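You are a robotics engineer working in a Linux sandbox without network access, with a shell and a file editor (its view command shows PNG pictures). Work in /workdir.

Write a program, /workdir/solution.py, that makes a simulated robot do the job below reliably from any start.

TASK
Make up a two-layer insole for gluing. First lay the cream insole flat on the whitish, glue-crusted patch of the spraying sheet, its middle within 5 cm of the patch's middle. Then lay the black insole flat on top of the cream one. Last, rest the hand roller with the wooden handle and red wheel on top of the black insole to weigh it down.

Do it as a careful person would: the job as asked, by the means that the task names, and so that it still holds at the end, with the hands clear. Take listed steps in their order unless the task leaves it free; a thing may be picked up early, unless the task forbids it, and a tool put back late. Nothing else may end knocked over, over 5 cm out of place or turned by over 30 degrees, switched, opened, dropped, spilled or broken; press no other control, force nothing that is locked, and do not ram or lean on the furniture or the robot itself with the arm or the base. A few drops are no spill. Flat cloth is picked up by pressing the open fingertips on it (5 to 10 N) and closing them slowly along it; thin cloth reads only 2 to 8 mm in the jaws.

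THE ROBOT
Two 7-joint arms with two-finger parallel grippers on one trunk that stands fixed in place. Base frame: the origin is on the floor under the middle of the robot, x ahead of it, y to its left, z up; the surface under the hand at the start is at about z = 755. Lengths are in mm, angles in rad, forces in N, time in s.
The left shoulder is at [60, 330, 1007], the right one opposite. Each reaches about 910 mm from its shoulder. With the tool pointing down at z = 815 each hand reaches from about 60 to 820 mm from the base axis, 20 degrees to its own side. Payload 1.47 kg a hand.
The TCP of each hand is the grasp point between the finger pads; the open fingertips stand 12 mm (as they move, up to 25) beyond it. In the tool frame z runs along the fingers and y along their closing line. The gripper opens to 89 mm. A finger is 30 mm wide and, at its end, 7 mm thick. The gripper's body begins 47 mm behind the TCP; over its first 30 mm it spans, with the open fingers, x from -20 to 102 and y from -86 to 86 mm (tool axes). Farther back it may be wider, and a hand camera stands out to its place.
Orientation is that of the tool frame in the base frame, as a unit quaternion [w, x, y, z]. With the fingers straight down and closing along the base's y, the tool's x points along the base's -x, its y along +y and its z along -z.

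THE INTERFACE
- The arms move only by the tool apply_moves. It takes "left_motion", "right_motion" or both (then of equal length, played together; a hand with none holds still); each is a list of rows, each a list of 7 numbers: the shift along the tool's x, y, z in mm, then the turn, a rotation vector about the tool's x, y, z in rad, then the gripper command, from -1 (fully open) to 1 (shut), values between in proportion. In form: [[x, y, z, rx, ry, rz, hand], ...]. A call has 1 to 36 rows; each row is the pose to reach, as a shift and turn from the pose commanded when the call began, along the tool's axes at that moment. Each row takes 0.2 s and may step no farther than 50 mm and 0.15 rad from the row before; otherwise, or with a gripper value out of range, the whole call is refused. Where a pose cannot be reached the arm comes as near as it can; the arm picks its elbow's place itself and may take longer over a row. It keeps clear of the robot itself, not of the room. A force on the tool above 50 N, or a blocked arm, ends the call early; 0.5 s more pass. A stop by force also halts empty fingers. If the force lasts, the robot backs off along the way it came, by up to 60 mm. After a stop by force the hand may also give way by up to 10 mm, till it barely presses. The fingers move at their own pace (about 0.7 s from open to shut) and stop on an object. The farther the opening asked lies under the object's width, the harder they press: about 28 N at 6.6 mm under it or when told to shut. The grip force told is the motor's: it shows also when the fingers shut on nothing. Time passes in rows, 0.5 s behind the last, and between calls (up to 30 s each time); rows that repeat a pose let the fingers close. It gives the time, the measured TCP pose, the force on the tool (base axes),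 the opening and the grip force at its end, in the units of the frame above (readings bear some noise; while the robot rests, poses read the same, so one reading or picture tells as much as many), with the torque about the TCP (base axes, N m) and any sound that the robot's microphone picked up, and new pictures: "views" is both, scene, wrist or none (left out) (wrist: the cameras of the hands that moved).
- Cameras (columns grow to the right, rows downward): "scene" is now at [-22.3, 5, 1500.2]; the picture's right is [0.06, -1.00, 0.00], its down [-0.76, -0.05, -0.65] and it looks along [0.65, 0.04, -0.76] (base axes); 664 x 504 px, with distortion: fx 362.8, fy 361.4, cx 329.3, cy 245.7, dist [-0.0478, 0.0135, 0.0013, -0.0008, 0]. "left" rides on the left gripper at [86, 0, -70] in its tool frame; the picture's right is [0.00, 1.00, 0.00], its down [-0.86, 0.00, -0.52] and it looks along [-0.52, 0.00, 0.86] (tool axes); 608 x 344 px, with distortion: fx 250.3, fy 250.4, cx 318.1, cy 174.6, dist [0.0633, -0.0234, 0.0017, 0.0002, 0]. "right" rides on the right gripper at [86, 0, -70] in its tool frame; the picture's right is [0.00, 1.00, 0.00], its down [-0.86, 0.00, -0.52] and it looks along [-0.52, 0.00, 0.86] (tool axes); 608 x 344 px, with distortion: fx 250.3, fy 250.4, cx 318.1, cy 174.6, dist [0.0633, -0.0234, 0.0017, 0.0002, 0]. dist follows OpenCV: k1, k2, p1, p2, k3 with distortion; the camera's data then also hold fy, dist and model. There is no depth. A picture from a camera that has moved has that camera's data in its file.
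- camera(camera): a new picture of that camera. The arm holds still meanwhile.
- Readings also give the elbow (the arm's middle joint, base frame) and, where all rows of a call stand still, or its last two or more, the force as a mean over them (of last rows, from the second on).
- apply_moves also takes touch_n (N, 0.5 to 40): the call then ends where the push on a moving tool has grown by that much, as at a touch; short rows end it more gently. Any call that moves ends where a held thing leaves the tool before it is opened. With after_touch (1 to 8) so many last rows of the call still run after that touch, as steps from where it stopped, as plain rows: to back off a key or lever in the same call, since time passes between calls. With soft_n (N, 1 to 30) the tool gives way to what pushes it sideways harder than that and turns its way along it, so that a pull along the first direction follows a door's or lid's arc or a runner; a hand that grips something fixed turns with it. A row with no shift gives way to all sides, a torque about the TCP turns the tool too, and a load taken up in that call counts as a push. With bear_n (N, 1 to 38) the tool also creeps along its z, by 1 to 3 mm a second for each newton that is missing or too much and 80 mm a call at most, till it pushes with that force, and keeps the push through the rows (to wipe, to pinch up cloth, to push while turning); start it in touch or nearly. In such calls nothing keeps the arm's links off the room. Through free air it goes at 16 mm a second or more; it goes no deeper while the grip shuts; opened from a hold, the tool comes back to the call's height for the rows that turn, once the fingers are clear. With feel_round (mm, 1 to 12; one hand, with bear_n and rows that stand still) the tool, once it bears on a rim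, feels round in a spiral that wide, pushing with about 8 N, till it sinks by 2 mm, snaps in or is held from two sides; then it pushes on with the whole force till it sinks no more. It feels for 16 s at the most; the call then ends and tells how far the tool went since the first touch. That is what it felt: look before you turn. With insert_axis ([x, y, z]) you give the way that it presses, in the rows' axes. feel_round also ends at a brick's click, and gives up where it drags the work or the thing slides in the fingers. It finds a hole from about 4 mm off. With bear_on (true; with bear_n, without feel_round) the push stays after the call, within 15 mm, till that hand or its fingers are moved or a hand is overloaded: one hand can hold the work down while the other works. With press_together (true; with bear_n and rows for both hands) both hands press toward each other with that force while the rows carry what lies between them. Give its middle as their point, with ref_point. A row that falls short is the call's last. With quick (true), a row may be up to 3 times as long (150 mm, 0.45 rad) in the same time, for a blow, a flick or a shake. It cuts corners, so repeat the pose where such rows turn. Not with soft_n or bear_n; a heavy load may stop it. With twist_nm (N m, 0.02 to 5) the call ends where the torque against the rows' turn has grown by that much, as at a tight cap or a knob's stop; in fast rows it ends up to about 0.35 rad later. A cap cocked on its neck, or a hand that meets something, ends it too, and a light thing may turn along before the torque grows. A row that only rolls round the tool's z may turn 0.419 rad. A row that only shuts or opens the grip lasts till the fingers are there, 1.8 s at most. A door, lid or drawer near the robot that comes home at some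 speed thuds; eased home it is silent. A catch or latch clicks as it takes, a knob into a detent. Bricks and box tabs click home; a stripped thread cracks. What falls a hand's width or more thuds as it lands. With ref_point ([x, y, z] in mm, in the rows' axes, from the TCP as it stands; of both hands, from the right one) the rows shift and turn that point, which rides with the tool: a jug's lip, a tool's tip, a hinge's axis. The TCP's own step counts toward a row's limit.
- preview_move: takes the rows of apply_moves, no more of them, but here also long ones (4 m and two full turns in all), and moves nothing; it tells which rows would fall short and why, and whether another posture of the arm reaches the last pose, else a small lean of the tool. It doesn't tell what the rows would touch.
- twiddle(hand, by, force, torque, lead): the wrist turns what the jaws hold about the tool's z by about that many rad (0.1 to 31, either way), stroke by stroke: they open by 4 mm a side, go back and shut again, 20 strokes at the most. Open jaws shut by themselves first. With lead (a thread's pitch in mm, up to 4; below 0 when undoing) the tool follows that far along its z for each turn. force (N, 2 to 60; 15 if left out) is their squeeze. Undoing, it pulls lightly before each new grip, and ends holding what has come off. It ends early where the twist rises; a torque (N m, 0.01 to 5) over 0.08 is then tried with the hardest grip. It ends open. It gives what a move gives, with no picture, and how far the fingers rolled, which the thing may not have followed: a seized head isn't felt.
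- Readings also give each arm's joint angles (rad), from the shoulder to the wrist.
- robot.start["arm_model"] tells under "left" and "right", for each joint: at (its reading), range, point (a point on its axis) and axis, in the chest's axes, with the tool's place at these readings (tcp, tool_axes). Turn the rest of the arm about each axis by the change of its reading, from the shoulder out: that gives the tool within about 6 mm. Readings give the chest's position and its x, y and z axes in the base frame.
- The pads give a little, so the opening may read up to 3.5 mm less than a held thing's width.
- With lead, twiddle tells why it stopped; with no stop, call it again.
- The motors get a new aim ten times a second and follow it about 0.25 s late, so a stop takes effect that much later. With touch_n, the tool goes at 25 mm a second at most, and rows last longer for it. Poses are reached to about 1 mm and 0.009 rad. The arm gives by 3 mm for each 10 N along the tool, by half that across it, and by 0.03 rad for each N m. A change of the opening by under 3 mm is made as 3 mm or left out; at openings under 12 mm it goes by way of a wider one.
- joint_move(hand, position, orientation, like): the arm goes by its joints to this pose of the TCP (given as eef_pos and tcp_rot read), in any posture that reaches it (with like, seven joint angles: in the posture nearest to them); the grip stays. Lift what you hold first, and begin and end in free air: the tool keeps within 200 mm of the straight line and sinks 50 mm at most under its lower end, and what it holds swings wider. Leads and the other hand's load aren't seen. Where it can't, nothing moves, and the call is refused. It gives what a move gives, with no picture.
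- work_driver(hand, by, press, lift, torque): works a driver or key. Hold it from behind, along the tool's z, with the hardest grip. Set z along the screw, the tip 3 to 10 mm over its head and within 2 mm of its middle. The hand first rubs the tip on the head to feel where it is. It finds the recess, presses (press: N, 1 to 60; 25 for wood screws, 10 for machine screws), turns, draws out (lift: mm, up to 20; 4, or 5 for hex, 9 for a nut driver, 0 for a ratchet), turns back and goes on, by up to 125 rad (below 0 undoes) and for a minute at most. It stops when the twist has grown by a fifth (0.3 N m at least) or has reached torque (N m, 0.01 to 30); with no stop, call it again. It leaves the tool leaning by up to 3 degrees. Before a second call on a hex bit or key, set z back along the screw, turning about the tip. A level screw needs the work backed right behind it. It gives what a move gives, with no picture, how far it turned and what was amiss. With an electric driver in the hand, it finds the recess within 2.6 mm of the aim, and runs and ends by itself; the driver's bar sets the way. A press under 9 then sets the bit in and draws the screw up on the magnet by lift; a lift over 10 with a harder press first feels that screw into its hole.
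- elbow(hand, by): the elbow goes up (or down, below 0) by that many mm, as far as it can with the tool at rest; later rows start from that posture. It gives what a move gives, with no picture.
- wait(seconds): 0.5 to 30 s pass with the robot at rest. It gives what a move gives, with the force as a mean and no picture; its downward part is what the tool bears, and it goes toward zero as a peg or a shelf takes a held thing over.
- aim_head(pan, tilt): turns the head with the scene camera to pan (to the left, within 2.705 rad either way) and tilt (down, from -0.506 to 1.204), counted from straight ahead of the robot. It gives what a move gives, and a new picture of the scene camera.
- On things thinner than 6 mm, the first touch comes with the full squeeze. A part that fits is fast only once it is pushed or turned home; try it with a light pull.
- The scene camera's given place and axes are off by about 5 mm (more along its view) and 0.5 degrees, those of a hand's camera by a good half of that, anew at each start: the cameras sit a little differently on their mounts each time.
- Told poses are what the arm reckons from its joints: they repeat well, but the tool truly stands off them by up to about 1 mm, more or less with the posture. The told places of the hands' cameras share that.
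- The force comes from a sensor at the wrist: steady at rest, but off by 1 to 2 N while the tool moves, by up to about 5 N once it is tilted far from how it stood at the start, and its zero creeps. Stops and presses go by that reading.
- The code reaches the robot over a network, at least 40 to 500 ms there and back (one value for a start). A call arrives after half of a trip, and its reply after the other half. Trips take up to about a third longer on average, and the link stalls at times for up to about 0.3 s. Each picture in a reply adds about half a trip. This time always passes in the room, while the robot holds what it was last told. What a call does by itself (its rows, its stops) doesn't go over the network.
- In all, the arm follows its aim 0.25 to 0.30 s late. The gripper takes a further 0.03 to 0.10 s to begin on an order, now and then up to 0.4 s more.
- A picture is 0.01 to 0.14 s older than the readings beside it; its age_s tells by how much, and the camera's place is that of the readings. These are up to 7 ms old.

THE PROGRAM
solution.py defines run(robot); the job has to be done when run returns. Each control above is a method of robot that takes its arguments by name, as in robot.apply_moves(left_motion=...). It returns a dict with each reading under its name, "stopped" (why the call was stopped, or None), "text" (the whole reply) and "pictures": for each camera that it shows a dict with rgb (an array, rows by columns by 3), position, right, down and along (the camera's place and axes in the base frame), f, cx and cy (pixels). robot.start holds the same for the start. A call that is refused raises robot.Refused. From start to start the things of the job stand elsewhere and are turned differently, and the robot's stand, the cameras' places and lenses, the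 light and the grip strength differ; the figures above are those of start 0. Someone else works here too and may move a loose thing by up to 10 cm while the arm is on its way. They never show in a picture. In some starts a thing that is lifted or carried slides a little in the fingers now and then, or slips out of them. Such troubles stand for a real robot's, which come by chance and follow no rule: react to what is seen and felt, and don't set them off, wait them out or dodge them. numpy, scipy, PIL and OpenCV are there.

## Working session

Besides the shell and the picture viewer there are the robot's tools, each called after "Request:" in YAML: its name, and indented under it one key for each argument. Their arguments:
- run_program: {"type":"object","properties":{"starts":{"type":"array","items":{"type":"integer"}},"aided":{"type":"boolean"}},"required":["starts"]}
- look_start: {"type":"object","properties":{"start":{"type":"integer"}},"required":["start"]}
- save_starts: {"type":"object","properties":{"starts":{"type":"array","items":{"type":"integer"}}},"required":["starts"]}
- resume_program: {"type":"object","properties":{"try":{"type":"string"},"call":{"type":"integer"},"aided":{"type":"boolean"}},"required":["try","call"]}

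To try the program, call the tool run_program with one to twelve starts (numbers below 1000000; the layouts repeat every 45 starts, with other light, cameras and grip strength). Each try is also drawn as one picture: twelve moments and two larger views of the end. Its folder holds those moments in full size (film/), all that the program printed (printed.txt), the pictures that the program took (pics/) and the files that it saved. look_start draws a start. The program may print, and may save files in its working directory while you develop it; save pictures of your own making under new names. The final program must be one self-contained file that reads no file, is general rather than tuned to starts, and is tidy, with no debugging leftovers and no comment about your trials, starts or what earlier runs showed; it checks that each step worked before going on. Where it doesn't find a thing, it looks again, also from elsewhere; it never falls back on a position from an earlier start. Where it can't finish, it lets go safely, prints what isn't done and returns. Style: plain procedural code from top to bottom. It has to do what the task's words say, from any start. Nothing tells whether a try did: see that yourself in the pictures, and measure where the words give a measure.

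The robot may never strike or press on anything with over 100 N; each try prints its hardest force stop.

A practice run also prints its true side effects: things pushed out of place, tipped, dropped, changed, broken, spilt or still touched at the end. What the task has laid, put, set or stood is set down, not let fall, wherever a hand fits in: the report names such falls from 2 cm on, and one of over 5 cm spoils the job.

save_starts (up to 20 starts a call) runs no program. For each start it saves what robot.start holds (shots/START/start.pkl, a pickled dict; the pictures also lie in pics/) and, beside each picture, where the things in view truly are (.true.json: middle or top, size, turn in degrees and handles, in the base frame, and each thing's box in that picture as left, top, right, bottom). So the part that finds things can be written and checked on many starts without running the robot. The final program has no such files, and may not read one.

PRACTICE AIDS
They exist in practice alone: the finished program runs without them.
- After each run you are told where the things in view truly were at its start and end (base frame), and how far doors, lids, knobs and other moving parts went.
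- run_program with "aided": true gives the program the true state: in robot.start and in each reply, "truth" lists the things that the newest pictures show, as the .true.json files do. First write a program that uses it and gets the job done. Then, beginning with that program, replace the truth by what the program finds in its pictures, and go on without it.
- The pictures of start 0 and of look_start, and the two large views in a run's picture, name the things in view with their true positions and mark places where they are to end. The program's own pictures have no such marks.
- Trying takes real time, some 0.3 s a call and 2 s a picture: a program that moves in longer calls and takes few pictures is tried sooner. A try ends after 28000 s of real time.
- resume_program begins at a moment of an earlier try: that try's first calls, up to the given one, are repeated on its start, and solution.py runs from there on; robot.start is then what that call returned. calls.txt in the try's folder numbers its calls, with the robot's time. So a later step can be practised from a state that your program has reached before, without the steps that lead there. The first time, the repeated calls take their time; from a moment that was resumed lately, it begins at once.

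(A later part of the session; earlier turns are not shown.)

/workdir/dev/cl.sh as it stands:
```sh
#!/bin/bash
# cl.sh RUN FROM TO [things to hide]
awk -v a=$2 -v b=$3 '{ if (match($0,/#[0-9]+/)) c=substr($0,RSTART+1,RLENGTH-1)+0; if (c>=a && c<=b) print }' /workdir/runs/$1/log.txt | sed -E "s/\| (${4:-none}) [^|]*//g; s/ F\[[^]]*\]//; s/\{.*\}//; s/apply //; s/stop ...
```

```bash
cd /workdir/dev; ./cl.sh 013_start65 78 125 'cream|black' | grep -vE 'touch_down|OPEN_STEP' | awk '/CARRY_OVER   roller/{f=1} f' | head -64
```

```text
CARRY_OVER   roller (467.1,226.6,2.89) (10.0,0.00,3.14,21.0,-0.20)
    #83 n20 t173 [497.3, 193.6, 928.9] gap 88.9 0.0N j[-0.38, -0.09, 0.63, 2.27, 0.22, 0.83, -0.84]  
    #84 n20 t178 [278.3, 246.0, 909.6] gap 88.9 0.1N j[-0.04, -0.87, 0.55, 2.82, 0.24, 1.16, -1.45]  
    #85 n4 t179 [278.3, 243.8, 851.6] gap 42.0 0.1N j[-0.05, -0.74, 0.66, 2.93, 0.30, 0.93, -1.42]  
    #86 PIC  | roller [271.0, 228.0, 763.0] 1.45 t0 [750.0, 777.0]
   confirm roller -> (272.1,224.2,1.45) err (1.1,-3.8,0.2) q0.77 s0.85
    #87 n3 t181 [274.2, 244.1, 811.1] gap 42.0 0.1N j[-0.06, -0.61, 0.73, 2.99, 0.32, 0.74, -1.38]  
    #88 PIC  | roller [271.0, 228.0, 763.0] 1.45 t0 [750.0, 777.0]
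   confirm roller -> (272.7,228.9,1.45) err (1.7,0.9,-0.2) q0.80 s0.76
    #89 n3 t182 [276.9, 248.1, 795.0] gap 42.0 0.0N j[-0.15, -0.47, 0.76, 2.95, 0.25, 0.70, -1.38]  
    #90 n14 t185 [277.3, 248.9, 778.1] gap 42.0 0.1N j[-0.20, -0.39, 0.80, 2.96, 0.22, 0.60, -1.34] STOP10 force
    #91 n4 t186 [273.7, 249.1, 795.5] gap 42.0 0.0N j[0.05, -0.56, 0.63, 3.07, 0.20, 0.58, -1.26]  
    #92 n15 t189 [273.5, 248.3, 777.9] gap 42.0 0.0N j[0.05, -0.45, 0.59, 3.08, 0.08, 0.47, -1.16] STOP11 force
    #93 n2 t190 [273.3, 248.5, 781.7] gap 42.0 0.0N j[0.07, -0.47, 0.58, 3.08, 0.09, 0.49, -1.17]  
   stand_fingers  -> (274.0,238.8,750.0,4.59,-0.20,0.00)  
    #94 n2 t191 [275.0, 249.0, 779.9] gap 42.0 0.0N j[0.03, -0.41, 0.56, 3.03, 0.07, 0.53, -1.20]  
    #95 PIC  | roller [271.0, 228.0, 763.0] 1.45 t0 [750.0, 777.0]
   confirm roller -> (272.4,227.5,1.45) err (1.4,-0.5,-0.1) q0.82 s0.74
    #96 n12 t195 [275.5, 247.9, 782.4] gap 20.3 20.4N j[0.03, -0.42, 0.56, 3.03, 0.06, 0.55, -1.20]  
   carry_height  -> 777.00  
    #97 n3 t196 [274.1, 247.6, 804.0] gap 20.3 20.6N j[0.09, -0.52, 0.51, 3.01, 0.10, 0.68, -1.24]  
    #98 n29 t203 [414.4, 263.2, 804.3] gap 20.3 20.8N j[-0.34, 0.08, 0.53, 2.45, -0.06, 0.81, -0.01]  
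    #99 n4 t204 [447.7, 231.3, 804.5] gap 20.3 20.9N j[-0.28, 0.21, 0.53, 2.30, -0.14, 0.86, 0.11]  
SET_DOWN  roller (467.1,226.6,2.89) (10.0,0.00,3.14,21.0,-0.20)
    #100 n2 t205 [448.5, 231.7, 804.1] gap 20.3 20.5N j[-0.28, 0.21, 0.53, 2.29, -0.14, 0.86, 0.11]  
    #101 n18 t208 [448.1, 231.2, 785.3] gap 20.3 21.2N j[-0.33, 0.27, 0.57, 2.31, -0.20, 0.81, 0.15] STOP12 force
RELEASE  (457.4,229.1,758.0,6.03,-0.20,0.00) 37
    #102 n10 t211 [447.4, 231.8, 785.4] gap 36.8 0.1N j[-0.33, 0.26, 0.58, 2.31, -0.19, 0.81, 0.14]  
    #103 n4 t212 [447.8, 231.2, 852.0] gap 36.4 0.1N j[-0.36, 0.10, 0.61, 2.26, -0.06, 0.99, 0.05]  
LOOK  (467.1,226.6,2.89) 300
    #104 n14 t216 [420.9, 238.7, 954.8] gap 88.9 0.0N j[-0.15, -0.66, 0.43, 2.77, 0.48, 0.59, -0.34]  
    #105 PIC  | roller [467.0, 226.0, 767.0] 2.90 t2 [750.0, 784.0]
   confirm roller -> (469.9,226.4,2.91) err (2.9,0.4,0.5) q0.85 s1.00
CARRY_OVER   roller (793.0,142.8,2.84) (72.0,0.00,3.14,61.0,0.35)
    #106 n4 t217 [409.1, 240.4, 911.5] gap 88.9 0.1N j[-0.17, -0.57, 0.47, 2.80, 0.46, 0.55, -0.31]  
    #107 n4 t219 [407.9, 241.1, 844.1] gap 81.9 0.1N j[-0.14, -0.34, 0.51, 2.88, 0.52, 0.23, -0.34]  
    #108 PIC  | roller [467.0, 226.0, 767.0] 2.90 t2 [750.0, 784.0]
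   confirm roller -> (465.9,227.6,2.91) err (-1.1,1.6,0.5) q0.88 s0.93
    #109 n3 t220 [405.4, 242.8, 804.9] gap 81.9 0.1N j[-0.10, -0.15, 0.50, 2.90, 0.56, 0.02, -0.38]  
    #110 PIC  | roller [467.0, 226.0, 767.0] 2.90 t2 [750.0, 784.0]
   confirm roller -> (465.6,228.0,2.90) err (-1.4,2.0,0.4) q0.84 s0.87
    #111 n3 t222 [404.6, 244.1, 788.2] gap 81.9 0.1N j[0.22, -0.04, 0.22, 2.82, 1.16, -0.00, -0.93]  
    #112 n15 t224 [405.2, 243.9, 772.0] gap 81.9 0.2N j[0.23, 0.05, 0.23, 2.73, 1.52, -0.02, -1.28] STOP10 force
    #113 n4 t226 [403.3, 241.6, 788.1] gap 81.9 0.1N j[-0.73, -0.11, 1.18, 2.92, 0.49, -0.07, -0.28]  
    #114 n14 t230 [405.3, 241.0, 772.0] gap 81.9 0.2N j[-0.62, 0.07, 0.65, 2.73, -1.55, 0.02, 1.31] STOP10 force
    #115 n2 t232 [404.5, 241.6, 775.9] gap 81.9 0.1N j[-0.63, 0.04, 0.66, 2.75, -1.46, 0.01, 1.23]  
   stand_fingers  -> (395.6,244.9,749.8,6.05,0.35,-0.00)  
    #116 n2 t232 [404.3, 242.7, 773.3] gap 81.9 0.1N j[-0.65, 0.09, 0.62, 2.71, -1.63, -0.03, 1.36]  
    #117 PIC  | roller [467.0, 226.0, 767.0] 2.90 t2 [750.0, 784.0]
   confirm roller -> (464.4,228.1,2.92) err (-2.6,2.1,1.0) q0.68 s0.80
    #118 n12 t237 [402.2, 243.4, 778.6] gap 58.4 19.7N j[-0.69, 0.03, 0.67, 2.80, -1.24, -0.07, 1.0]  
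   carry_height  -> 777.00  
    #119 n3 t239 [400.6, 242.8, 802.8] gap 58.8 0.2N j[-1.84, 0.33, 1.82, 2.81, -1.32, 0.23, 1.0]  
  !! carry_over the fingers hold nothing
LET_GO 
RELEASE  (394.1,244.2,777.5,-0.23,0.35,-0.00) 89.00
    #120 n14 t243 [403.3, 241.7, 795.1] gap 88.5 0.1N j[-1.76, 0.24, 1.75, 2.80, -1.33, 0.15, 1.03]  
    #121 n3 t244 [403.9, 242.5, 841.9] gap 88.5 0.0N j[-1.94, 0.60, 2.00, 2.82, -1.19, 0.51, 0.84]  
LOOK  (394.4,244.8,825.0,-0.24,0.35,-0.00) 300
UNTWIST 
    #122 n9 t246 [592.4, 331.3, 1050.4] gap 88.5 0.2N j[-1.55, 0.64, 1.82, 1.95, -0.71, 1.06, 0.23]  
    #123 joint n0 t250 [592.1, 329.5, 1050.8] gap 88.5 0.0N j[0.06, -0.18, -0.06, 2.21, -0.02, 0.57, 0.01]  
    #124 n15 t254 [371.3, 250.3, 960.5] gap 88.5 0.1N j[0.17, -0.79, 0.07, 2.81, 0.08, 0.78, -0.06]  
    #125 PIC  | roller [462.0, 229.0, 767.0] 2.97 t2 [750.0, 783.0]
```

```bash
cd /workdir/dev; cat p1_head.py p2_vision.py
```

```text
"""Lay the cream insole on the glue patch, the black one on it and the roller on top.

The left arm does all the work and looks with its own camera; the right one is parked.
Lengths are in mm, angles in rad. A place on the bench is (x, y, turn). A hand pose is
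(x, y, z, heading, lean, roll): x, y, z is the lowest edge of the fingertips, which point
down, lean towards the heading and are rolled about it. A hold is (station, offset, turn,
width, lean): where on a thing the fingers take it, how wide it is there and how they lean.
"""
from itertools import product

import cv2
import numpy as np
from scipy import ndimage
from scipy.optimize import minimize
from scipy.spatial.transform import Rotation

BENCH = 755.0
SHOULDER = np.array([60.0, 330.0, 1007.0])
CAMERA = np.array([86.0, 0.0, -70.0])
PARKED = np.array([330.0, -450.0, BENCH + 300])
OPEN = 89.0

# Outline of a 250 mm insole from heel to toe: station, right edge, left edge.
SOLE = np.array([
    (-125, 7, 7), (-124, 1, 14), (-121, -4.5, 22), (-116, -10.5, 28.5), (-110, -15.5, 34),
    (-100, -20, 39), (-90, -22.5, 40.5), (-80, -23.5, 40.5), (-60, -25, 38), (-40, -28, 34.5),
    (-20, -32.5, 32.5), (0, -38, 34), (20, -42.5, 38), (40, -45, 42.5), (60, -45, 45.5),
    (80, -41, 43.5), (90, -37, 40.5), (100, -32, 37), (110, -25, 31), (116, -19, 25.5),
    (121, -12.5, 18.5), (124, -5.5, 10.5), (125, 2.5, 2.5)])
# Outline of the roller from the end of its handle to its wheel: station, half width.
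ROLLER_SIDE = np.array([
    (-78, 0), (-76, 6), (-68, 11.5), (-20, 13.5), (27, 8.5), (27, 2.5), (48, 2.5), (48, 28),
    (52, 30), (78, 30), (78, 23), (97, 23), (97, 0)])
WHEEL = np.array([77.5, 0.0])

SOLE_RIM = np.vstack([SOLE[:, [0, 1]], SOLE[::-1][:, [0, 2]]])
ROLLER_RIM = np.vstack([ROLLER_SIDE * (1, -1), ROLLER_SIDE[::-1]])
RIM = {'cream': SOLE_RIM, 'black': SOLE_RIM * 1.08, 'roller': ROLLER_RIM}
LEVEL = {'cream': BENCH + 4, 'black': BENCH + 7, 'roller': BENCH + 13}
TOP_DOWN = ('roller', 'black', 'cream')
TITLE = {'cream': 'the cream insole', 'black': 'the black insole', 'roller': 'the roller'}

# Insoles are pinched across their waist, the roller across its frame or where it balances.
# The first grip puts a thing in its place; the others serve to turn it or to move it aside.
GRIPS = {'cream': ((-40, 3, np.pi - 0.16, 62), (-40, 3, -0.16, 62)),
         'black': ((-43, 3.3, np.pi - 0.16, 67), (-43, 3.3, -0.16, 67)),
         'roller': ((61, 0, np.pi, 61), (23, 0, 0, 21), (21, 0, np.pi, 21))}
# Share of its width that an insole keeps while it is pinched.
PINCHED = 0.8
LEANS = (-0.2, 0, 0.2, 0.35, 0.5, 0.62, 0.74, 0.85)
# The roller's place on the black insole, with its wheel on the broad forefoot.
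ROLLER_REST = (-15, 5, -0.06)
# Where to look for things: distance and direction from the shoulder.
SEARCH = ((830, -0.3), (700, 0.3), (400, -0.5), (650, -0.1), (830, 0.1), (400, -1.0),
          (830, 0.5), (330, 0), (620, 0.6), (620, -0.6))
EASY_JOINTS = [0, 0, 0, 2, 0, 0.7, 0]
ROUNDS = 30


# ---------------------------------------------------------------- plane geometry

def unit(angle):
    return np.array([np.cos(angle), np.sin(angle)])


def wrap(angle):
    return (angle + np.pi) % (2 * np.pi) - np.pi


def bearing(point):
    """Direction from the shoulder to a point."""
    return np.arctan2(point[1] - SHOULDER[1], point[0] - SHOULDER[0])


def from_shoulder(distance, direction):
    return SHOULDER[:2] + distance * unit(direction)


def to_bench(place, points):
    c, s = unit(place[2])
    return np.asarray(points, float) @ np.array([[c, s], [-s, c]]) + place[:2]


def to_thing(place, points):
    c, s = unit(place[2])
    return (np.asarray(points, float) - place[:2]) @ np.array([[c, -s], [s, c]])


def place_on(place, relative):
    """The place on the bench of something that is placed relative to a thing."""
    return np.r_[to_bench(place, relative[:2]), place[2] + relative[2]]


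def rim_samples(name, count=120):
    """Evenly spaced points of a thing's outline, and the outline's direction at them."""
    rim = RIM[name] @ (1, 1j)
    run = np.r_[0, np.cumsum(abs(np.diff(rim)))]
    at = (np.arange(count) + 0.5) * run[-1] / count
    points = np.interp(at, run, rim)
    along = np.interp(at + 1.5, run, rim) - np.interp(at - 1.5, run, rim)
    return np.c_[points.real, points.imag], along / abs(along)


def depth_inside(name, place, points):
    """How far bench points lie inside a thing's outline (below 0: outside)."""
    rim = to_bench(place, RIM[name]).astype(np.float32)
    return np.array([cv2.pointPolygonTest(rim, (float(x), float(y)), True)
                     for x, y in np.reshape(points, (-1, 2))])


def clearance(name, place, other, other_place):
    """Least distance between two outlines (below 0: they overlap)."""
    return -depth_inside(name, place, to_bench(other_place, rim_samples(other, 60)[0])).max()


def mismatch(name, place, other_place):
    """Largest distance between like points of a thing at two places."""
    shifts = to_bench(place, RIM[name]) - to_bench(other_place, RIM[name])
    return np.linalg.norm(shifts, axis=1).max()


# ---------------------------------------------------------------- pictures

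def tool_frame(reply, hand='left'):
    w, x, y, z = reply[hand + '_tcp_rot']
    return np.array(reply[hand + '_eef_pos'], float), Rotation.from_quat([x, y, z, w]).as_matrix()


def fingertip(gap):
    """How far the fingertips stand beyond the TCP at this opening."""
    return np.interp(gap, (0, 30, 50, 60, 70, 80, 89), (24.5, 25, 23, 21.3, 18.7, 15.7, 12.5))


def project(picture, points):
    """Pixels of points in the base frame; far outside the picture where they can't be seen."""
    ray = points - np.asarray(picture['position'])
    depth = np.maximum(ray @ picture['along'], 1e-3)
    x, y = ray @ picture['right'] / depth, ray @ picture['down'] / depth
    r2 = x * x + y * y
    k1, k2, p1, p2, k3 = picture['dist']
    gain = np.where(r2 < 2.8, 1 + k1 * r2 + k2 * r2 ** 2 + k3 * r2 ** 3, 1)
    u = x * gain + np.where(r2 < 2.8, 2 * p1 * x * y + p2 * (r2 + 2 * x * x), 0)
    v = y * gain + np.where(r2 < 2.8, 2 * p2 * x * y + p1 * (r2 + 2 * y * y), 0)
    pixels = np.stack([u * picture['f'] + picture['cx'], v * picture['fy'] + picture['cy']], -1)
    return np.clip(pixels, -5000, 5000).astype(np.float32)


def prepare(reply):
    """The hand's picture with its colours (brightness, redness, blueness) and a finger mask."""
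    picture = dict(reply['pictures']['left'])
    r, g, b = cv2.split(np.log(cv2.GaussianBlur(np.float32(picture['rgb']), (0, 0), 0.8) + 6))
    picture['colour'] = np.dstack([(r + g + b) / 3, r - g, b - g])
    free = np.zeros(r.shape, np.uint8)
    free[3:-3, 3:-3] = 1
    tcp, axes = tool_frame(reply)
    half, tip = reply['left_finger_gap'] / 2, fingertip(reply['left_finger_gap'])
    for side in (1, -1):
        finger = [(x, side * y, z) for x in (-18, 18) for y, z in (
            (half - 3, tip + 2), (half + 10, tip + 2), (half - 3, tip - 55), (half + 15, tip - 55))]
        linkage = [(x, side * y, z) for x in (-18, 18) for y, z in (
            (half, tip - 45), (half + 20, tip - 45), (half, -55), (65, -55))]
        for part in (finger, linkage):
            pixels = project(picture, tcp + np.array(part) @ axes.T)
            cv2.fillConvexPoly(free, cv2.convexHull(np.int32(pixels)), 0)
    picture['free'] = free
    return picture


def plan_view(picture, middle, reach, level, cell):
    """The picture redrawn as a square map of a level plane; rows run along x, columns along y."""
    ticks = np.arange(-reach, reach + cell / 2, cell)
    x, y = np.meshgrid(middle[0] + ticks, middle[1] + ticks, indexing='ij')
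    pixels = project(picture, np.dstack([x, y, np.full_like(x, level)]))
    pixel_size = (picture['position'][2] - level) / picture['f']
    colour = cv2.GaussianBlur(picture['colour'], (0, 0), max(0.3, 0.6 * cell / pixel_size))
    colour = cv2.remap(colour, pixels, None, cv2.INTER_LINEAR, borderMode=cv2.BORDER_REPLICATE)
    seen = cv2.remap(picture['free'], pixels, None, cv2.INTER_NEAREST)
    slopes = np.gradient(colour * np.float32((1, 2.5, 2.5)), cell, axis=(0, 1))
    edges = ((slopes[0] + 1j * slopes[1]) ** 2).sum(2) * seen
    faint = 0.025 / np.hypot(cell, pixel_size)
    return {'corner': np.array([x[0, 0], y[0, 0]]), 'cell': cell, 'colour': colour,
            'seen': seen.astype(np.float32), 'edges': edges / (abs(edges) + faint ** 2),
            'sharp': edges / np.sqrt(abs(edges) + faint ** 2) / faint}


def sample(view, layer, points):
    return ndimage.map_coordinates(layer, ((points - view['corner']) / view['cell']).T, order=1)


def colour_at(view, points):
    """Median colour at those of the points that are in sight, or None."""
    points = points[sample(view, view['seen'], points) > 0.99]
    if len(points) < 3:
        return None
    return np.array([np.median(sample(view, view['colour'][..., k], points)) for k in range(3)])


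def rough_places(view, name, count=5):
    """The places in a map where edges agree best with a thing's outline."""
    points, along = rim_samples(name)
    half = int(np.linalg.norm(points, axis=1).max() / view['cell']) + 2
    layers = [np.float32(view['edges'].real), np.float32(view['edges'].imag)]
    best = np.full(view['seen'].shape, -np.inf)
    best_turn = np.zeros_like(best)
    for turn in np.radians(np.arange(0, 360, 4)):
        cells = np.rint(to_bench(np.array([0, 0, turn]), points) / view['cell']).astype(int) + half
        stencil = np.zeros((2 * half + 1,) * 2, np.complex64)
        np.add.at(stencil, tuple(cells.T), -(along * np.exp(1j * turn)) ** 2)
        score = sum(cv2.filter2D(layer, -1, np.float32(part), borderType=cv2.BORDER_CONSTANT)
                    for layer, part in zip(layers, (stencil.real, stencil.imag)))
        best_turn[score > best] = turn
        best = np.maximum(best, score)
    peaks = np.argwhere(best == ndimage.maximum_filter(best, 9))
    peaks = peaks[np.argsort(-best[tuple(peaks.T)])[:count]]
    return [np.r_[view['corner'] + peak * view['cell'], best_turn[tuple(peak)]] for peak in peaks]


def fit_outline(picture, name, guess, level, squash=1):
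    """Refine a place; gives it with how well edges follow the outline and how much is in sight.

    The level is fitted along with it, as the camera's height is known to a few mm only.
    """
    points, along = rim_samples(name)
    foot, height = picture['position'][:2], picture['position'][2] - level
    stiffness = 0.03 if name == 'roller' else 0.002

    def outline(fit):
        return foot + (to_bench(fit, points * (1, squash)) - foot) * (1 + fit[3] / height)

    def agreement(view, layer, fit):
        values = sample(view, view[layer], outline(fit))
        return -(values * np.conj(along * np.exp(1j * fit[2])) ** 2).real

    def cost(steps, view, layer):
        return -agreement(view, layer, steps * scale).mean() / (1 + stiffness * steps[3] ** 2)

    fit, scale = np.r_[guess, 0], np.array([1, 1, 0.01, 1])
    for cell, layer in ((4, 'edges'), (1.2, 'sharp')):
        view = plan_view(picture, fit, 175, level, cell)
        simplex = fit / scale + np.vstack([np.zeros(4), np.eye(4) * cell])
        fit = scale * minimize(cost, fit / scale, (view, layer), method='Nelder-Mead',
                               options={'initial_simplex': simplex, 'xatol': 0.1, 'fatol': 1e-3}).x
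    in_sight = sample(view, view['seen'], outline(fit)) > 0.99
    quality = agreement(view, 'edges', fit)[in_sight].sum() / max(in_sight.sum(), 1)
    return fit[:3], quality, in_sight.mean(), view


def has_its_colour(view, name, place):
    """Whether the inside of a fitted outline is coloured like that thing."""
    points = rim_samples(name)[0]
    around = colour_at(view, to_bench(place, points * (1.15, 1.5)))
    if name == 'roller':
        wheel = WHEEL + np.mgrid[-10:11:5, -12:13:6].reshape(2, -1).T
        inside = colour_at(view, to_bench(place, wheel))
    else:
        inside = colour_at(view, to_bench(place, points * (0.9, 0.75)))
    if inside is None or around is None:
        return False
    if name == 'roller':
        return inside[1] > max(around[1] + 0.2, 0.5)
    if name == 'black':
        return inside[0] < around[0] - 0.1 and inside[1] - inside[2] < 0.55
    return inside[0] > around[0] - 0.15 and inside[1] < 0.45 and inside[2] < -0.08


def judge(picture, name, guess, least_quality, least_seen):
    """A refined place and its merit, which is 0 unless the thing really shows there."""
    place, quality, seen, view = fit_outline(picture, name, guess, LEVEL[name])
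    good = quality > least_quality and seen > least_seen and has_its_colour(view, name, place)
    return place, quality * np.sqrt(seen) * good


def confirm(picture, name, guess):
    """The thing's exact place if the picture shows it about where guessed, else None."""
    place, merit = judge(picture, name, guess, 0.42 if name == 'roller' else 0.7, 0.2)
    return place if merit else None


def ground_view(picture, level):
    camera, along = picture['position'], picture['along']
    height = camera[2] - level
    return plan_view(picture, camera[:2] - along[:2] * height / along[2], 1.5 * height, level, 3)


def detect(picture, name):
    """The thing's place anywhere in the picture, or None."""
    guesses = rough_places(ground_view(picture, LEVEL[name]), name)
    demands = (0.58, 0.6) if name == 'roller' else (0.83, 0.45)
    fits = [judge(picture, name, guess, *demands) for guess in guesses]
    place, merit = max(fits, key=lambda fit: fit[1])
    return place if merit else None


def share_in_sight(picture, name, place):
    points = to_bench(place, rim_samples(name)[0])
    pixels = project(picture, np.c_[points, np.full(len(points), LEVEL[name])])
    return cv2.remap(picture['free'], pixels[None], None, cv2.INTER_NEAREST).mean()


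def blank_out(picture, name, place):
    """Mark a thing's footprint as out of sight, for what may lie under it."""
    points = to_bench(place, RIM[name] * (1.04, 1.12))
    pixels = project(picture, np.c_[points, np.full(len(points), LEVEL[name])])
    cv2.fillPoly(picture['free'], [np.int32(pixels)], 0)


def patch_middle(picture, cream_colour):
    """Middle of the glue crust, which is whiter than the cream insole but not bluish; or None."""
    view = ground_view(picture, BENCH)
    light, red, blue = cv2.split(cv2.GaussianBlur(view['colour'], (0, 0), 1.5) - cream_colour)
    crust = (view['seen'] > 0) & (light > -0.7) & (red < 0.02) & (blue > 0.025) & (blue < 0.18)
    labels, count = ndimage.label(ndimage.binary_opening(crust, np.ones((7, 7))))
    if not count:
        return None
    cells = np.argwhere(labels == 1 + np.bincount(labels.ravel())[1:].argmax())
    low, high = np.percentile(view['corner'] + cells * view['cell'], (1, 99), axis=0)
    return (low + high) / 2 if 200 < min(high - low) and max(high - low) < 500 else None


def observe(picture, seen):
    """Update the places of the things that are lost or should show in this picture."""
    due = [name for name in TOP_DOWN
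           if seen[name] is None or share_in_sight(picture, name, seen[name]) > 0.6]
    for name in due:
        place = None if seen[name] is None else confirm(picture, name, seen[name])
        if place is None:
            place = detect(picture, name)
        if place is not None:
            seen[name] = place
            blank_out(picture, name, place)
        elif seen[name] is not None and share_in_sight(picture, name, seen[name]) > 0.5:
            seen[name] = None
```

```bash
cd /workdir/dev; cat p3_motion.py p4_handle.py
```

```text
# ---------------------------------------------------------------- moving the hand

class Setback(Exception):
    """A step did not come out as planned."""


def hand_axes(pose):
    """The tool's axes, with the camera on the side that the fingers lean to."""
    heading, lean, roll = pose[3:]
    return Rotation.from_euler('ZXY', (heading, roll, -lean)).as_matrix() * (1, -1, -1)


def tip_offset(pose, gap):
    """From the TCP to the lowest edge of the fingertips, in the base frame."""
    return hand_axes(pose) @ (-15 * np.clip(pose[4] / 0.2, -1, 1), 0, fingertip(gap))


def hand_pose(arm):
    tcp, axes = tool_frame(arm['reply'])
    heading = np.arctan2(axes[0, 1], -axes[1, 1])
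    lean = np.arctan2(axes[:2, 2] @ unit(heading), axes[:2, 0] @ unit(heading))
    pose = np.r_[tcp, heading, lean, -np.arcsin(axes[2, 1])]
    pose[:3] += tip_offset(pose, max(arm['gap'], arm['width']))
    return pose


def raised(pose, by):
    return pose + (0, 0, by, 0, 0, 0)


def at_height(pose, height):
    return raised(pose, height - pose[2])


def stretch(pose):
    """How far from the shoulder the wrist has to be for this pose."""
    axis = hand_axes(pose)[:, 2]
    span = pose[:3] - tip_offset(pose, 80) - 247 * axis - SHOULDER
    along = span @ axis
    return np.hypot(along, np.sqrt(span @ span - along ** 2) - 76)


def skew(pose):
    return abs(wrap(pose[3] - bearing(pose)))


def reachable(pose):
    """Near the shoulder, fingers that lean well aside would make the wrist flip over."""
    near = np.linalg.norm(pose[:2] - SHOULDER[:2]) < 520
    flips = near and pose[4] > 0.25 and 0.6 < skew(pose) < 1.5
    return 175 < stretch(pose) < 640 and skew(pose) < 2.7 and not flips


def poses_between(start, goal, shares):
    """Poses on the way; the hand never turns through the heading that faces the shoulder."""
    start, goal = np.array(start), np.array(goal)
    for pose in (start, goal):
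        pose[3] = bearing(pose) + wrap(pose[3] - bearing(pose))
    return start + np.outer(shares, goal - start)


def play(arm, poses, gaps, **options):
    """Run through poses and openings, a row each; gives the reason of a stop, if any."""
    for first in range(0, len(poses), 36):
        tcp, axes = tool_frame(arm['reply'])
        rows = []
        for pose, gap in list(zip(poses, gaps))[first:first + 36]:
            shift = (pose[:3] - tip_offset(pose, max(gap, arm['width'])) - tcp) @ axes
            turn = Rotation.from_matrix(axes.T @ hand_axes(pose)).as_rotvec()
            rows.append(np.r_[shift, turn, 1 - 2 * gap / OPEN].tolist())
        arm['reply'], arm['gap'] = arm['robot'].apply_moves(left_motion=rows, **options), gap
        if arm['reply']['stopped']:
            break
    return arm['reply']['stopped']


def move(arm, goal, gap=None, step=40):
    """Ease the fingertips to a pose and an opening, and check that they got there."""
    start, end = poses_between(hand_pose(arm), goal, (0, 1))
    size = (np.linalg.norm((end - start)[:3]) / step + np.linalg.norm((end - start)[3:]) / 0.13)
    count = min(int(size * np.pi / 2) + 2, 36)
    shares = (1 - np.cos(np.pi * np.arange(1, count + 1) / count)) / 2
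    if size * np.pi / 2 > count:
        move(arm, (start + end) / 2, gap, step)
        return move(arm, goal, gap, step)
    gaps = np.full(count, arm['gap'] if gap is None else gap)
    stopped = play(arm, poses_between(start, end, shares), gaps)
    if stopped or np.linalg.norm(hand_pose(arm)[:3] - goal[:3]) > 10:
        raise Setback(stopped or 'the hand fell short of its pose')


def touch_down(arm, pose, lowest, force=2):
    """Sink slowly over a pose until something is felt; gives the height of that."""
    heights = np.arange(hand_pose(arm)[2] - 2, lowest - 2, -2)
    poses = [at_height(pose, height) for height in heights]
    if not play(arm, poses, [arm['gap']] * len(poses), touch_n=force):
        raise Setback('nothing was felt under the hand')
    return hand_pose(arm)[2]


def work_fingers(arm, pose, gap):
    """Open or shut the fingers slowly while their tips keep their place."""
    gaps = np.linspace(arm['gap'], gap, max(int(abs(gap - arm['gap']) / 3.5), 1) + 1)[1:]
    gaps = np.r_[gaps, gap, gap]
    stopped = play(arm, [pose] * len(gaps), gaps)
    if stopped:
        raise Setback(stopped)


def photograph(arm):
    return prepare({**arm['reply'], 'pictures': arm['robot'].camera(camera='left')['pictures']})


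def view_pose(spot, height):
    """A pose from which the camera looks at a spot as steeply as the arm allows."""
    heading = bearing(spot)
    wanted = np.linalg.norm(spot[:2] - SHOULDER[:2]) - 30
    for radius in sorted(range(300, 900, 10), key=lambda radius: abs(radius - wanted)):
        lean = np.clip(0.54 + np.arctan2(wanted - radius, height), 0, 0.8)
        pose = np.r_[SHOULDER[:2] + radius * unit(heading), BENCH + height, heading, lean, 0]
        pose[:3] += tip_offset(pose, OPEN) - hand_axes(pose) @ CAMERA
        if 230 < stretch(pose) < 610:
            break
    return pose


def shift_hand(arm, hand, position):
    """Take an open hand straight to a position, without turning it."""
    tcp, axes = tool_frame(arm['reply'], hand)
    shift = (position - tcp) @ axes
    count = int(np.linalg.norm(shift) / 35) + 1
    rows = [[*(shift * (k + 1) / count).tolist(), 0, 0, 0, -1] for k in range(count)]
    arm['reply'] = arm['robot'].apply_moves(**{hand + '_motion': rows})


def twisted(arm):
    joints = np.abs(arm['reply']['left_joint angles'])
    return max(joints[2], joints[4]) > 1.5 or skew(hand_pose(arm)) > 2.75


def untwist(arm, pose=None):
    """Take an easy posture at a high pose, by default over the clear part of the bench."""
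    if pose is None:
        pose = view_pose(from_shoulder(600, 0), 400)
    position = pose[:3] - tip_offset(pose, OPEN)
    x, y, z, w = Rotation.from_matrix(hand_axes(pose)).as_quat().tolist()
    shift_hand(arm, 'left', position)
    arm['gap'] = OPEN
    arm['reply'] = arm['robot'].joint_move(hand='left', position=position.tolist(),
                                           orientation=[w, x, y, z], like=EASY_JOINTS)


def look(arm, spot, height):
    if twisted(arm):
        untwist(arm)
    move(arm, view_pose(np.array(spot, float), height), OPEN)
    return photograph(arm)


# ---------------------------------------------------------------- planning a move

def hold_pose(place, hold, height):
    x, y, heading = place_on(place, hold)
    return np.array([x, y, height, heading, hold[4], 0])


def route(name, place, goal, hold, height):
    """Start, way point and end of a carry. The roller comes in from the front, past the gun."""
    start, end = hold_pose(place, hold, height), hold_pose(goal, hold, height)
    via = end.copy()
    if name == 'roller':
        via[:2] = from_shoulder(370, bearing(goal) + 0.06)
    else:
        via[:2] = 0.4 * start[:2] + 0.6 * end[:2]
    return start, via, end


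def poses_along(start, via, end):
    shares = np.linspace(0, 1, 7)
    return [*poses_between(start, via, shares), *poses_between(via, end, shares[2::2])]


def choose_hold(name, place, goal, grips, failed):
    """The handiest hold that serves all the way from a place to a goal, or None."""
    costs = {}
    for (rank, (station, offset, turn, width)), lean in product(enumerate(grips), LEANS):
        if name == 'roller':  # taken by the middle of the pads, not by their lowest edge
            station -= 11 * np.sign(lean) * np.cos(turn)
        hold = (station, offset, turn, width, lean)
        poses = poses_along(*route(name, place, goal, hold, BENCH))
        if all(map(reachable, [raised(poses[0], 70), *poses])):
            strain = max(abs(stretch(pose) - 410) for pose in poses)
            costs[hold] = (abs(lean - 0.4) + max(strain - 200, 0) / 60 + max(map(skew, poses)) / 3
                           + rank / 5 + failed.count(hold) / 4)
    return min(costs, key=costs.get, default=None)


def carry_height(seen, name, goal, hold):
    """As low as will do, so that nothing can fall far; higher only to pass over the roller."""
    if name == 'roller':
        return BENCH + 22
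    for pose in poses_along(*route(name, seen[name], goal, hold, BENCH)):
        turn = pose[3] - hold[2]
        place = np.r_[pose[:2] - to_bench(np.array([0, 0, turn]), hold[:2]), turn]
        if clearance(name, place, 'roller', seen['roller']) < 15:
            return BENCH + 42
    return BENCH + 16


# ---------------------------------------------------------------- handling things

def check_place(arm, seen, name, tolerance):
    """Look whether a thing still lies where it did, and note its place more exactly."""
    place = confirm(photograph(arm), name, seen[name])
    if place is None or mismatch(name, place, seen[name]) > tolerance:
        raise Setback('it is not where it was seen')
    seen[name] = place


def check_grip(arm):
    reply = arm['reply']
    if reply['left_finger_gap'] < arm['gap'] + 1.2 or reply['left_grip_force'] < 4:
        raise Setback('the fingers hold nothing')


def stand_fingers(arm, pose, floor):
    """Feel the ground under each finger; gives the pose at which both stand on it."""
    spread = arm['gap'] + 10
    heights = []
    for roll in (-0.07, 0.07):
        tilted = at_height(np.r_[pose[:5], roll], BENCH + 14)
        move(arm, tilted)
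        height = touch_down(arm, tilted, BENCH - 14)
        heights.append(max(height - abs(hand_pose(arm)[5]) * spread / 2, floor))
    if max(heights) > BENCH + 9:
        raise Setback('something is in the way of the fingers')
    move(arm, raised(hand_pose(arm), 4))
    roll = np.clip((heights[0] - heights[1]) / spread, -0.07, 0.07)
    return at_height(np.r_[pose[:5], roll], np.mean(heights))


def pick_up(arm, seen, name, hold):
    width = hold[3]
    move(arm, hold_pose(seen[name], hold, BENCH + 140))
    if twisted(arm):
        untwist(arm, hand_pose(arm))
    for height, tolerance in ((70, 25), (30, 10)):
        move(arm, hold_pose(seen[name], hold, BENCH + height), width + (21 if name == 'roller' else 15))
        check_place(arm, seen, name, tolerance)
    pose = hold_pose(seen[name], hold, BENCH)
    on_cream = name == 'black' and depth_inside('cream', seen['cream'], pose[:2])[0] > 0
    pose = stand_fingers(arm, pose, BENCH + 3.5 if on_cream else 0)
    pose = raised(pose, 4 if name == 'roller' else -0.3)
    move(arm, pose)
    check_place(arm, seen, name, 12)
    arm['width'] = width - 2
    work_fingers(arm, pose, width - 14)
    check_grip(arm)


def release(arm, pose, gap):
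    """Open the fingers where they are and take them up out of the way."""
    work_fingers(arm, raised(pose, 0.5), gap)
    arm['width'] = 0
    move(arm, at_height(np.r_[pose[:5], 0], max(pose[2], BENCH + 70)))


def set_down(arm, name, goal, hold):
    """Put the thing down; an insole that has slid along the fingers is set right first."""
    for tries_left in (2, 1, 0):
        pose = hold_pose(goal, hold, hand_pose(arm)[2])
        move(arm, pose, step=15)
        pose[2] = touch_down(arm, pose, BENCH - 14, 3)
        check_grip(arm)
        if name == 'roller' or not tries_left:
            break
        place, quality, _, _ = fit_outline(photograph(arm), name, goal, pose[2] + 4, PINCHED)
        station = to_thing(place, pose[:2])[0]
        if quality < 0.75 or abs(station - hold[0]) < 5:
            break
        hold = (station, *hold[1:])
        move(arm, raised(pose, 9), step=15)
    release(arm, pose, hold[3] + 16)


def carry_over(arm, seen, name, goal, hold):
    pick_up(arm, seen, name, hold)
    for pose in route(name, seen[name], goal, hold, carry_height(seen, name, goal, hold)):
        move(arm, pose, step=25)
        check_grip(arm)
    set_down(arm, name, goal, hold)
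    seen[name] = goal


def drag_nearer(arm, seen, name):
    """Draw an insole that lies out of reach towards the shoulder under the fingertips."""
    heading = bearing(seen[name])
    inner = np.vstack([rim_samples(name, 40)[0] * share for share in (0.1, 0.3, 0.5, 0.7)])
    poses = [np.r_[point, BENCH, heading, 0.8, 0] for point in to_bench(seen[name], inner)]
    poses = [pose for pose in poses if reachable(pose)]
    if name == 'roller' or not poses:
        raise Setback('it lies out of reach')
    best = seen[name][:2] + 18 * unit(heading)
    pose = min(poses, key=lambda pose: np.linalg.norm(pose[:2] - best))
    move(arm, raised(pose, 70), 25)
    move(arm, raised(pose, 16))
    check_place(arm, seen, name, 15)
    pose[2] = touch_down(arm, pose, BENCH - 14) - 2
    stroke = [pose - np.r_[way * unit(heading), 0, 0, 0, 0] for way in range(0, 101, 5)]
    stopped = play(arm, stroke, [arm['gap']] * len(stroke))
    if stopped:
        raise Setback(stopped)
    move(arm, at_height(stroke[-1], BENCH + 70))


def let_go(arm):
    """After a setback: put down whatever is still held, and rise."""
    try:
        if arm['width']:
            check_grip(arm)
            touch_down(arm, hand_pose(arm), BENCH - 14, 3)
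    except Setback:
        pass
    try:
        release(arm, hand_pose(arm), OPEN)
    except Setback as setback:
        print('Could not rise:', setback)
```

```bash
cd /workdir/dev; cat p5_run.py; cat b.sh wrap.py ed.py sm.py cl.sh
```

```text
# ---------------------------------------------------------------- the job

def search(arm, seen):
    """Look round until the places of all three things are known."""
    for height in (400, 300):
        for spot in SEARCH:
            if all(place is not None for place in seen.values()):
                return
            observe(look(arm, from_shoulder(*spot), height), seen)
    lost = [name for name in TOP_DOWN if seen[name] is None]
    if lost:
        raise Setback('not found: ' + ', '.join(lost))


def find_patch(arm, cream):
    """The middle of the glue patch, measured in a picture that is aimed at it."""
    view = ground_view(look(arm, cream, 400), BENCH)
    colour = colour_at(view, to_bench(cream, RIM['cream'] * 0.7))
    for spot in SEARCH if colour is not None else ():
        rough = patch_middle(look(arm, from_shoulder(*spot), 400), colour)
        if rough is not None:
            middle = patch_middle(look(arm, rough + 70 * unit(bearing(rough)), 440), colour)
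            if middle is not None:
                return middle
    raise Setback('not found: the glue patch')


def lay_out(patch, seen):
    """The cream insole's goal, and free spots where things can be put down for a new hold."""
    for nearer in range(27, 43, 3):
        middle = to_bench(np.r_[patch, bearing(patch)], (-nearer, 16))
        goal = np.r_[middle, bearing(middle) + np.pi]
        if stretch(hold_pose(goal, (*GRIPS['black'][0], LEANS[-1]), BENCH)) < 630:
            break
    beside = max(bearing(seen['black']), bearing(patch) + 0.66)
    return {'goal': goal,
            'cream': from_shoulder(630, bearing(patch) + 0.2),
            'black': from_shoulder(630, beside),
            'roller': from_shoulder(420, bearing(middle))}


def open_step(seen, layout):
    """The first thing that isn't in place, and its goal; None when all is done."""
    cream, black, roller = seen['cream'], seen['black'], seen['roller']
    goal = layout['goal']
    if np.linalg.norm(cream[:2] - goal[:2]) > 20 or mismatch('cream', cream, goal) > 60:
        return 'cream', goal
    if mismatch('black', black, cream) > 20:
        return 'black', cream
    feet = to_bench(roller, [WHEEL + (0, 18), WHEEL - (0, 18), (-65, 0)])
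    if depth_inside('black', black, feet).min() < 3:
        return 'roller', place_on(black, ROLLER_REST)
    return None


def plan_move(seen, layout, name, goal, failed):
    """The next move for a step: clear its way, put its thing in place or first turn that."""
    in_the_way = [other for other in TOP_DOWN[:TOP_DOWN.index(name)] for place in (seen[name], goal)
                  if clearance(name, place, other, seen[other]) < (10 if other == 'roller' else 25)]
    if in_the_way:
        name, hold = in_the_way[0], None
    else:
        hold = choose_hold(name, seen[name], goal, GRIPS[name][:1], failed)
    for turn in sorted(np.arange(-12, 13) / 4, key=abs):
        if hold is not None:
            break
        goal = np.r_[layout[name], bearing(layout[name]) + np.pi + turn]
        hold = choose_hold(name, seen[name], goal, GRIPS[name], failed)
    return name, goal, hold


def advance(arm, seen, name, goal, hold, failed):
    """Make a planned move; gives the spot where its outcome will show."""
    try:
        if hold is None:
            drag_nearer(arm, seen, name)
        else:
            carry_over(arm, seen, name, goal, hold)
            return goal
    except Setback as setback:
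        print(f'Setback with {TITLE[name]}: {setback}')
        failed.append(hold)
        let_go(arm)
    seen[name] = None
    return hand_pose(arm)


def run(robot):
    arm = {'robot': robot, 'reply': robot.start, 'gap': OPEN, 'width': 0}
    seen = dict.fromkeys(TOP_DOWN)
    layout, spot, failed, troubles = None, None, [], 0
    step = ('cream', None)
    for _ in range(ROUNDS):
        try:
            if spot is None:
                shift_hand(arm, 'right', PARKED)
                untwist(arm)
            else:
                observe(look(arm, spot, 300), seen)
            search(arm, seen)
            layout = layout or lay_out(find_patch(arm, seen['cream']), seen)
            step = open_step(seen, layout)
            if step is None or failed.count(None) > 4:
                break
            spot = advance(arm, seen, *plan_move(seen, layout, *step, failed), failed)
        except (Setback, robot.Refused) as trouble:
            print('Trouble:', trouble)
            let_go(arm)
            troubles += 1
            if troubles == 4:
                break
    if step is None:
        print('Done: the cream insole lies on the patch, the black one on it, the roller on top.')
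    else:
        for name in TOP_DOWN[TOP_DOWN.index(step[0])::-1]:
            print(f'Not done: {TITLE[name]} is not in its place.')
#!/bin/bash
cd /workdir/dev
cat p1_head.py p2_vision.py p3_motion.py p4_handle.py p5_run.py > core.py
if [ "$1" = final ]; then cp core.py ../solution.py; else cat core.py wrap.py > ../solution.py; fi
python -c "import ast;ast.parse(open('../solution.py').read())"


# DEV WRAPPER
import time as _time
_log = open('log.txt', 'w', buffering=1)
_T = {}
_N = {'medium foam insole': 'cream', 'large black foam insole': 'black', 'hand roller': 'roller'}
_S = {'call': 0}
def _L(*a): print(*a, file=_log)
def _f(v):
    if v is None: return 'None'
    if isinstance(v, (np.ndarray, tuple, list)) and len(v) and np.isscalar(v[0]):
        return '(' + ','.join(f'{x:.1f}' if abs(x) > 7 else f'{x:.2f}' for x in v) + ')'
    if isinstance(v, (tuple, list)): return '[' + ' '.join(_f(x) for x in v[:3]) + ']'
    if isinstance(v, float): return f'{v:.2f}'
    if isinstance(v, dict): return '' if 'robot' in v or 'rgb' in v else '{' + ' '.join(f'{k}:{_f(x)}' for k, x in v.items()) + '}'
    return str(v)
class _R:
    def __init__(s, r): s.r = r; s.start = r.start; s.Refused = r.Refused
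    def __getattr__(s, n):
        def f(**k):
            _S['call'] += 1
            r = getattr(s.r, n)(**k)
            if n != 'camera':
                rows = len(k.get('left_motion', []))
                _L(f"    #{_S['call']} {n[:5]} n{rows} t{r['t']:.0f} {r['left_eef_pos']} F{r['left_ft_force']} gap {r['left_finger_gap']} {r['left_grip_force']}N j{r.get('left_joint angles')}", (r['stopped'] or '')[:70], 'SOUND' if 'thud' in r['text'] else '')
            else:
                o = ''
                for t in r.get('truth', []):
                    if t['name'] in _N:
                        _T[_N[t['name']]] = np.r_[t['centre'][:2], np.radians(t['yaw'])]
                        o += f" | {_N[t['name']]} {t['centre']} {np.radians(t['yaw']):.2f} t{t['tilt']} {t['foot_top_z']}"
                _L(f"    #{_S['call']} PIC", o)
            return r
        return f
def _wrap(name, before=False):
    fn = globals()[name]
    def g(*a, **k):
        if before: _L(name.upper(), ' '.join(_f(x) for x in a))
        t0 = _time.time()
        try: r = fn(*a, **k)
        except Setback as e:
            _L('  !!', name, e); raise
        if not before:
            err = ''
            if name in ('confirm', 'detect') and r is not None and a[1] in _T:
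                d = r - _T[a[1]]; err = f'err ({d[0]:.1f},{d[1]:.1f},{np.degrees(wrap(d[2])):.1f})'
            _L('  ', name, a[1] if name in ('confirm', 'detect') else '', '->', _f(r), err, _S.pop('q', '') if name=='confirm' else '')
        return r
    globals()[name] = g
_fo = fit_outline
def fit_outline(*a):
    r = _fo(*a); _S['q'] = f'q{r[1]:.2f} s{r[2]:.2f}'
    if len(a) > 4: _L('   inhand', _f(r[0]), _S['q'])
    return r
for _n in ('confirm', 'detect', 'patch_middle', 'touch_down', 'stand_fingers', 'lay_out', 'carry_height'): _wrap(_n)
for _n in ('untwist', 'carry_over', 'drag_nearer', 'set_down', 'let_go', 'open_step', 'look', 'release'): _wrap(_n, True)
_run = run
def run(robot): _run(_R(robot))
def sub(f,a,b):
    s=open(f).read(); assert s.count(a)==1,(f,a,s.count(a)); open(f,'w').write(s.replace(a,b))
# summary of a run: moves and setbacks
import re,glob,sys
for d in sorted(glob.glob(f'/workdir/runs/{sys.argv[1]}_*')):
    o=''
    for l in open(d+'/log.txt'):
        m=re.match(r'CARRY_OVER .*\} (\w+) \S+ \((.*)\)',l)
        if m: h=m[2].split(','); o+=f' | {m[1][0]} s{h[0]} l{h[4]}{"*" if float(h[2])<1 else ""}'
        if l.startswith('DRAG'): o+=' | drag'
        if l.startswith('UNTWIST'): o+=' U'
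        m=re.match(r'\s+!! (carry_over|drag_nearer|release|look) (.*)',l)
        if m: o+=' !'+('slip' if 'left the tool' in m[2] else m[2][:22])
        if 'inhand' in l: o+=' ih'
        if 'SOUND' in l: o+=' THUD'
    print(d.split('_start')[1],o)
#!/bin/bash
# cl.sh RUN FROM TO [things to hide]
awk -v a=$2 -v b=$3 '{ if (match($0,/#[0-9]+/)) c=substr($0,RSTART+1,RLENGTH-1)+0; if (c>=a && c<=b) print }' /workdir/runs/$1/log.txt | sed -E "s/\| (${4:-none}) [^|]*//g; s/ F\[[^]]*\]//; s/\{.*\}//; s/apply //; s/stopped in row ([0-9]+) \(left hand\): /STOP\1 /; s/the force on the tool changed.*/force/; s/([0-9]\.[0-9]{2})[0-9]/\1/g" | cut -c1-${5:-170}
```

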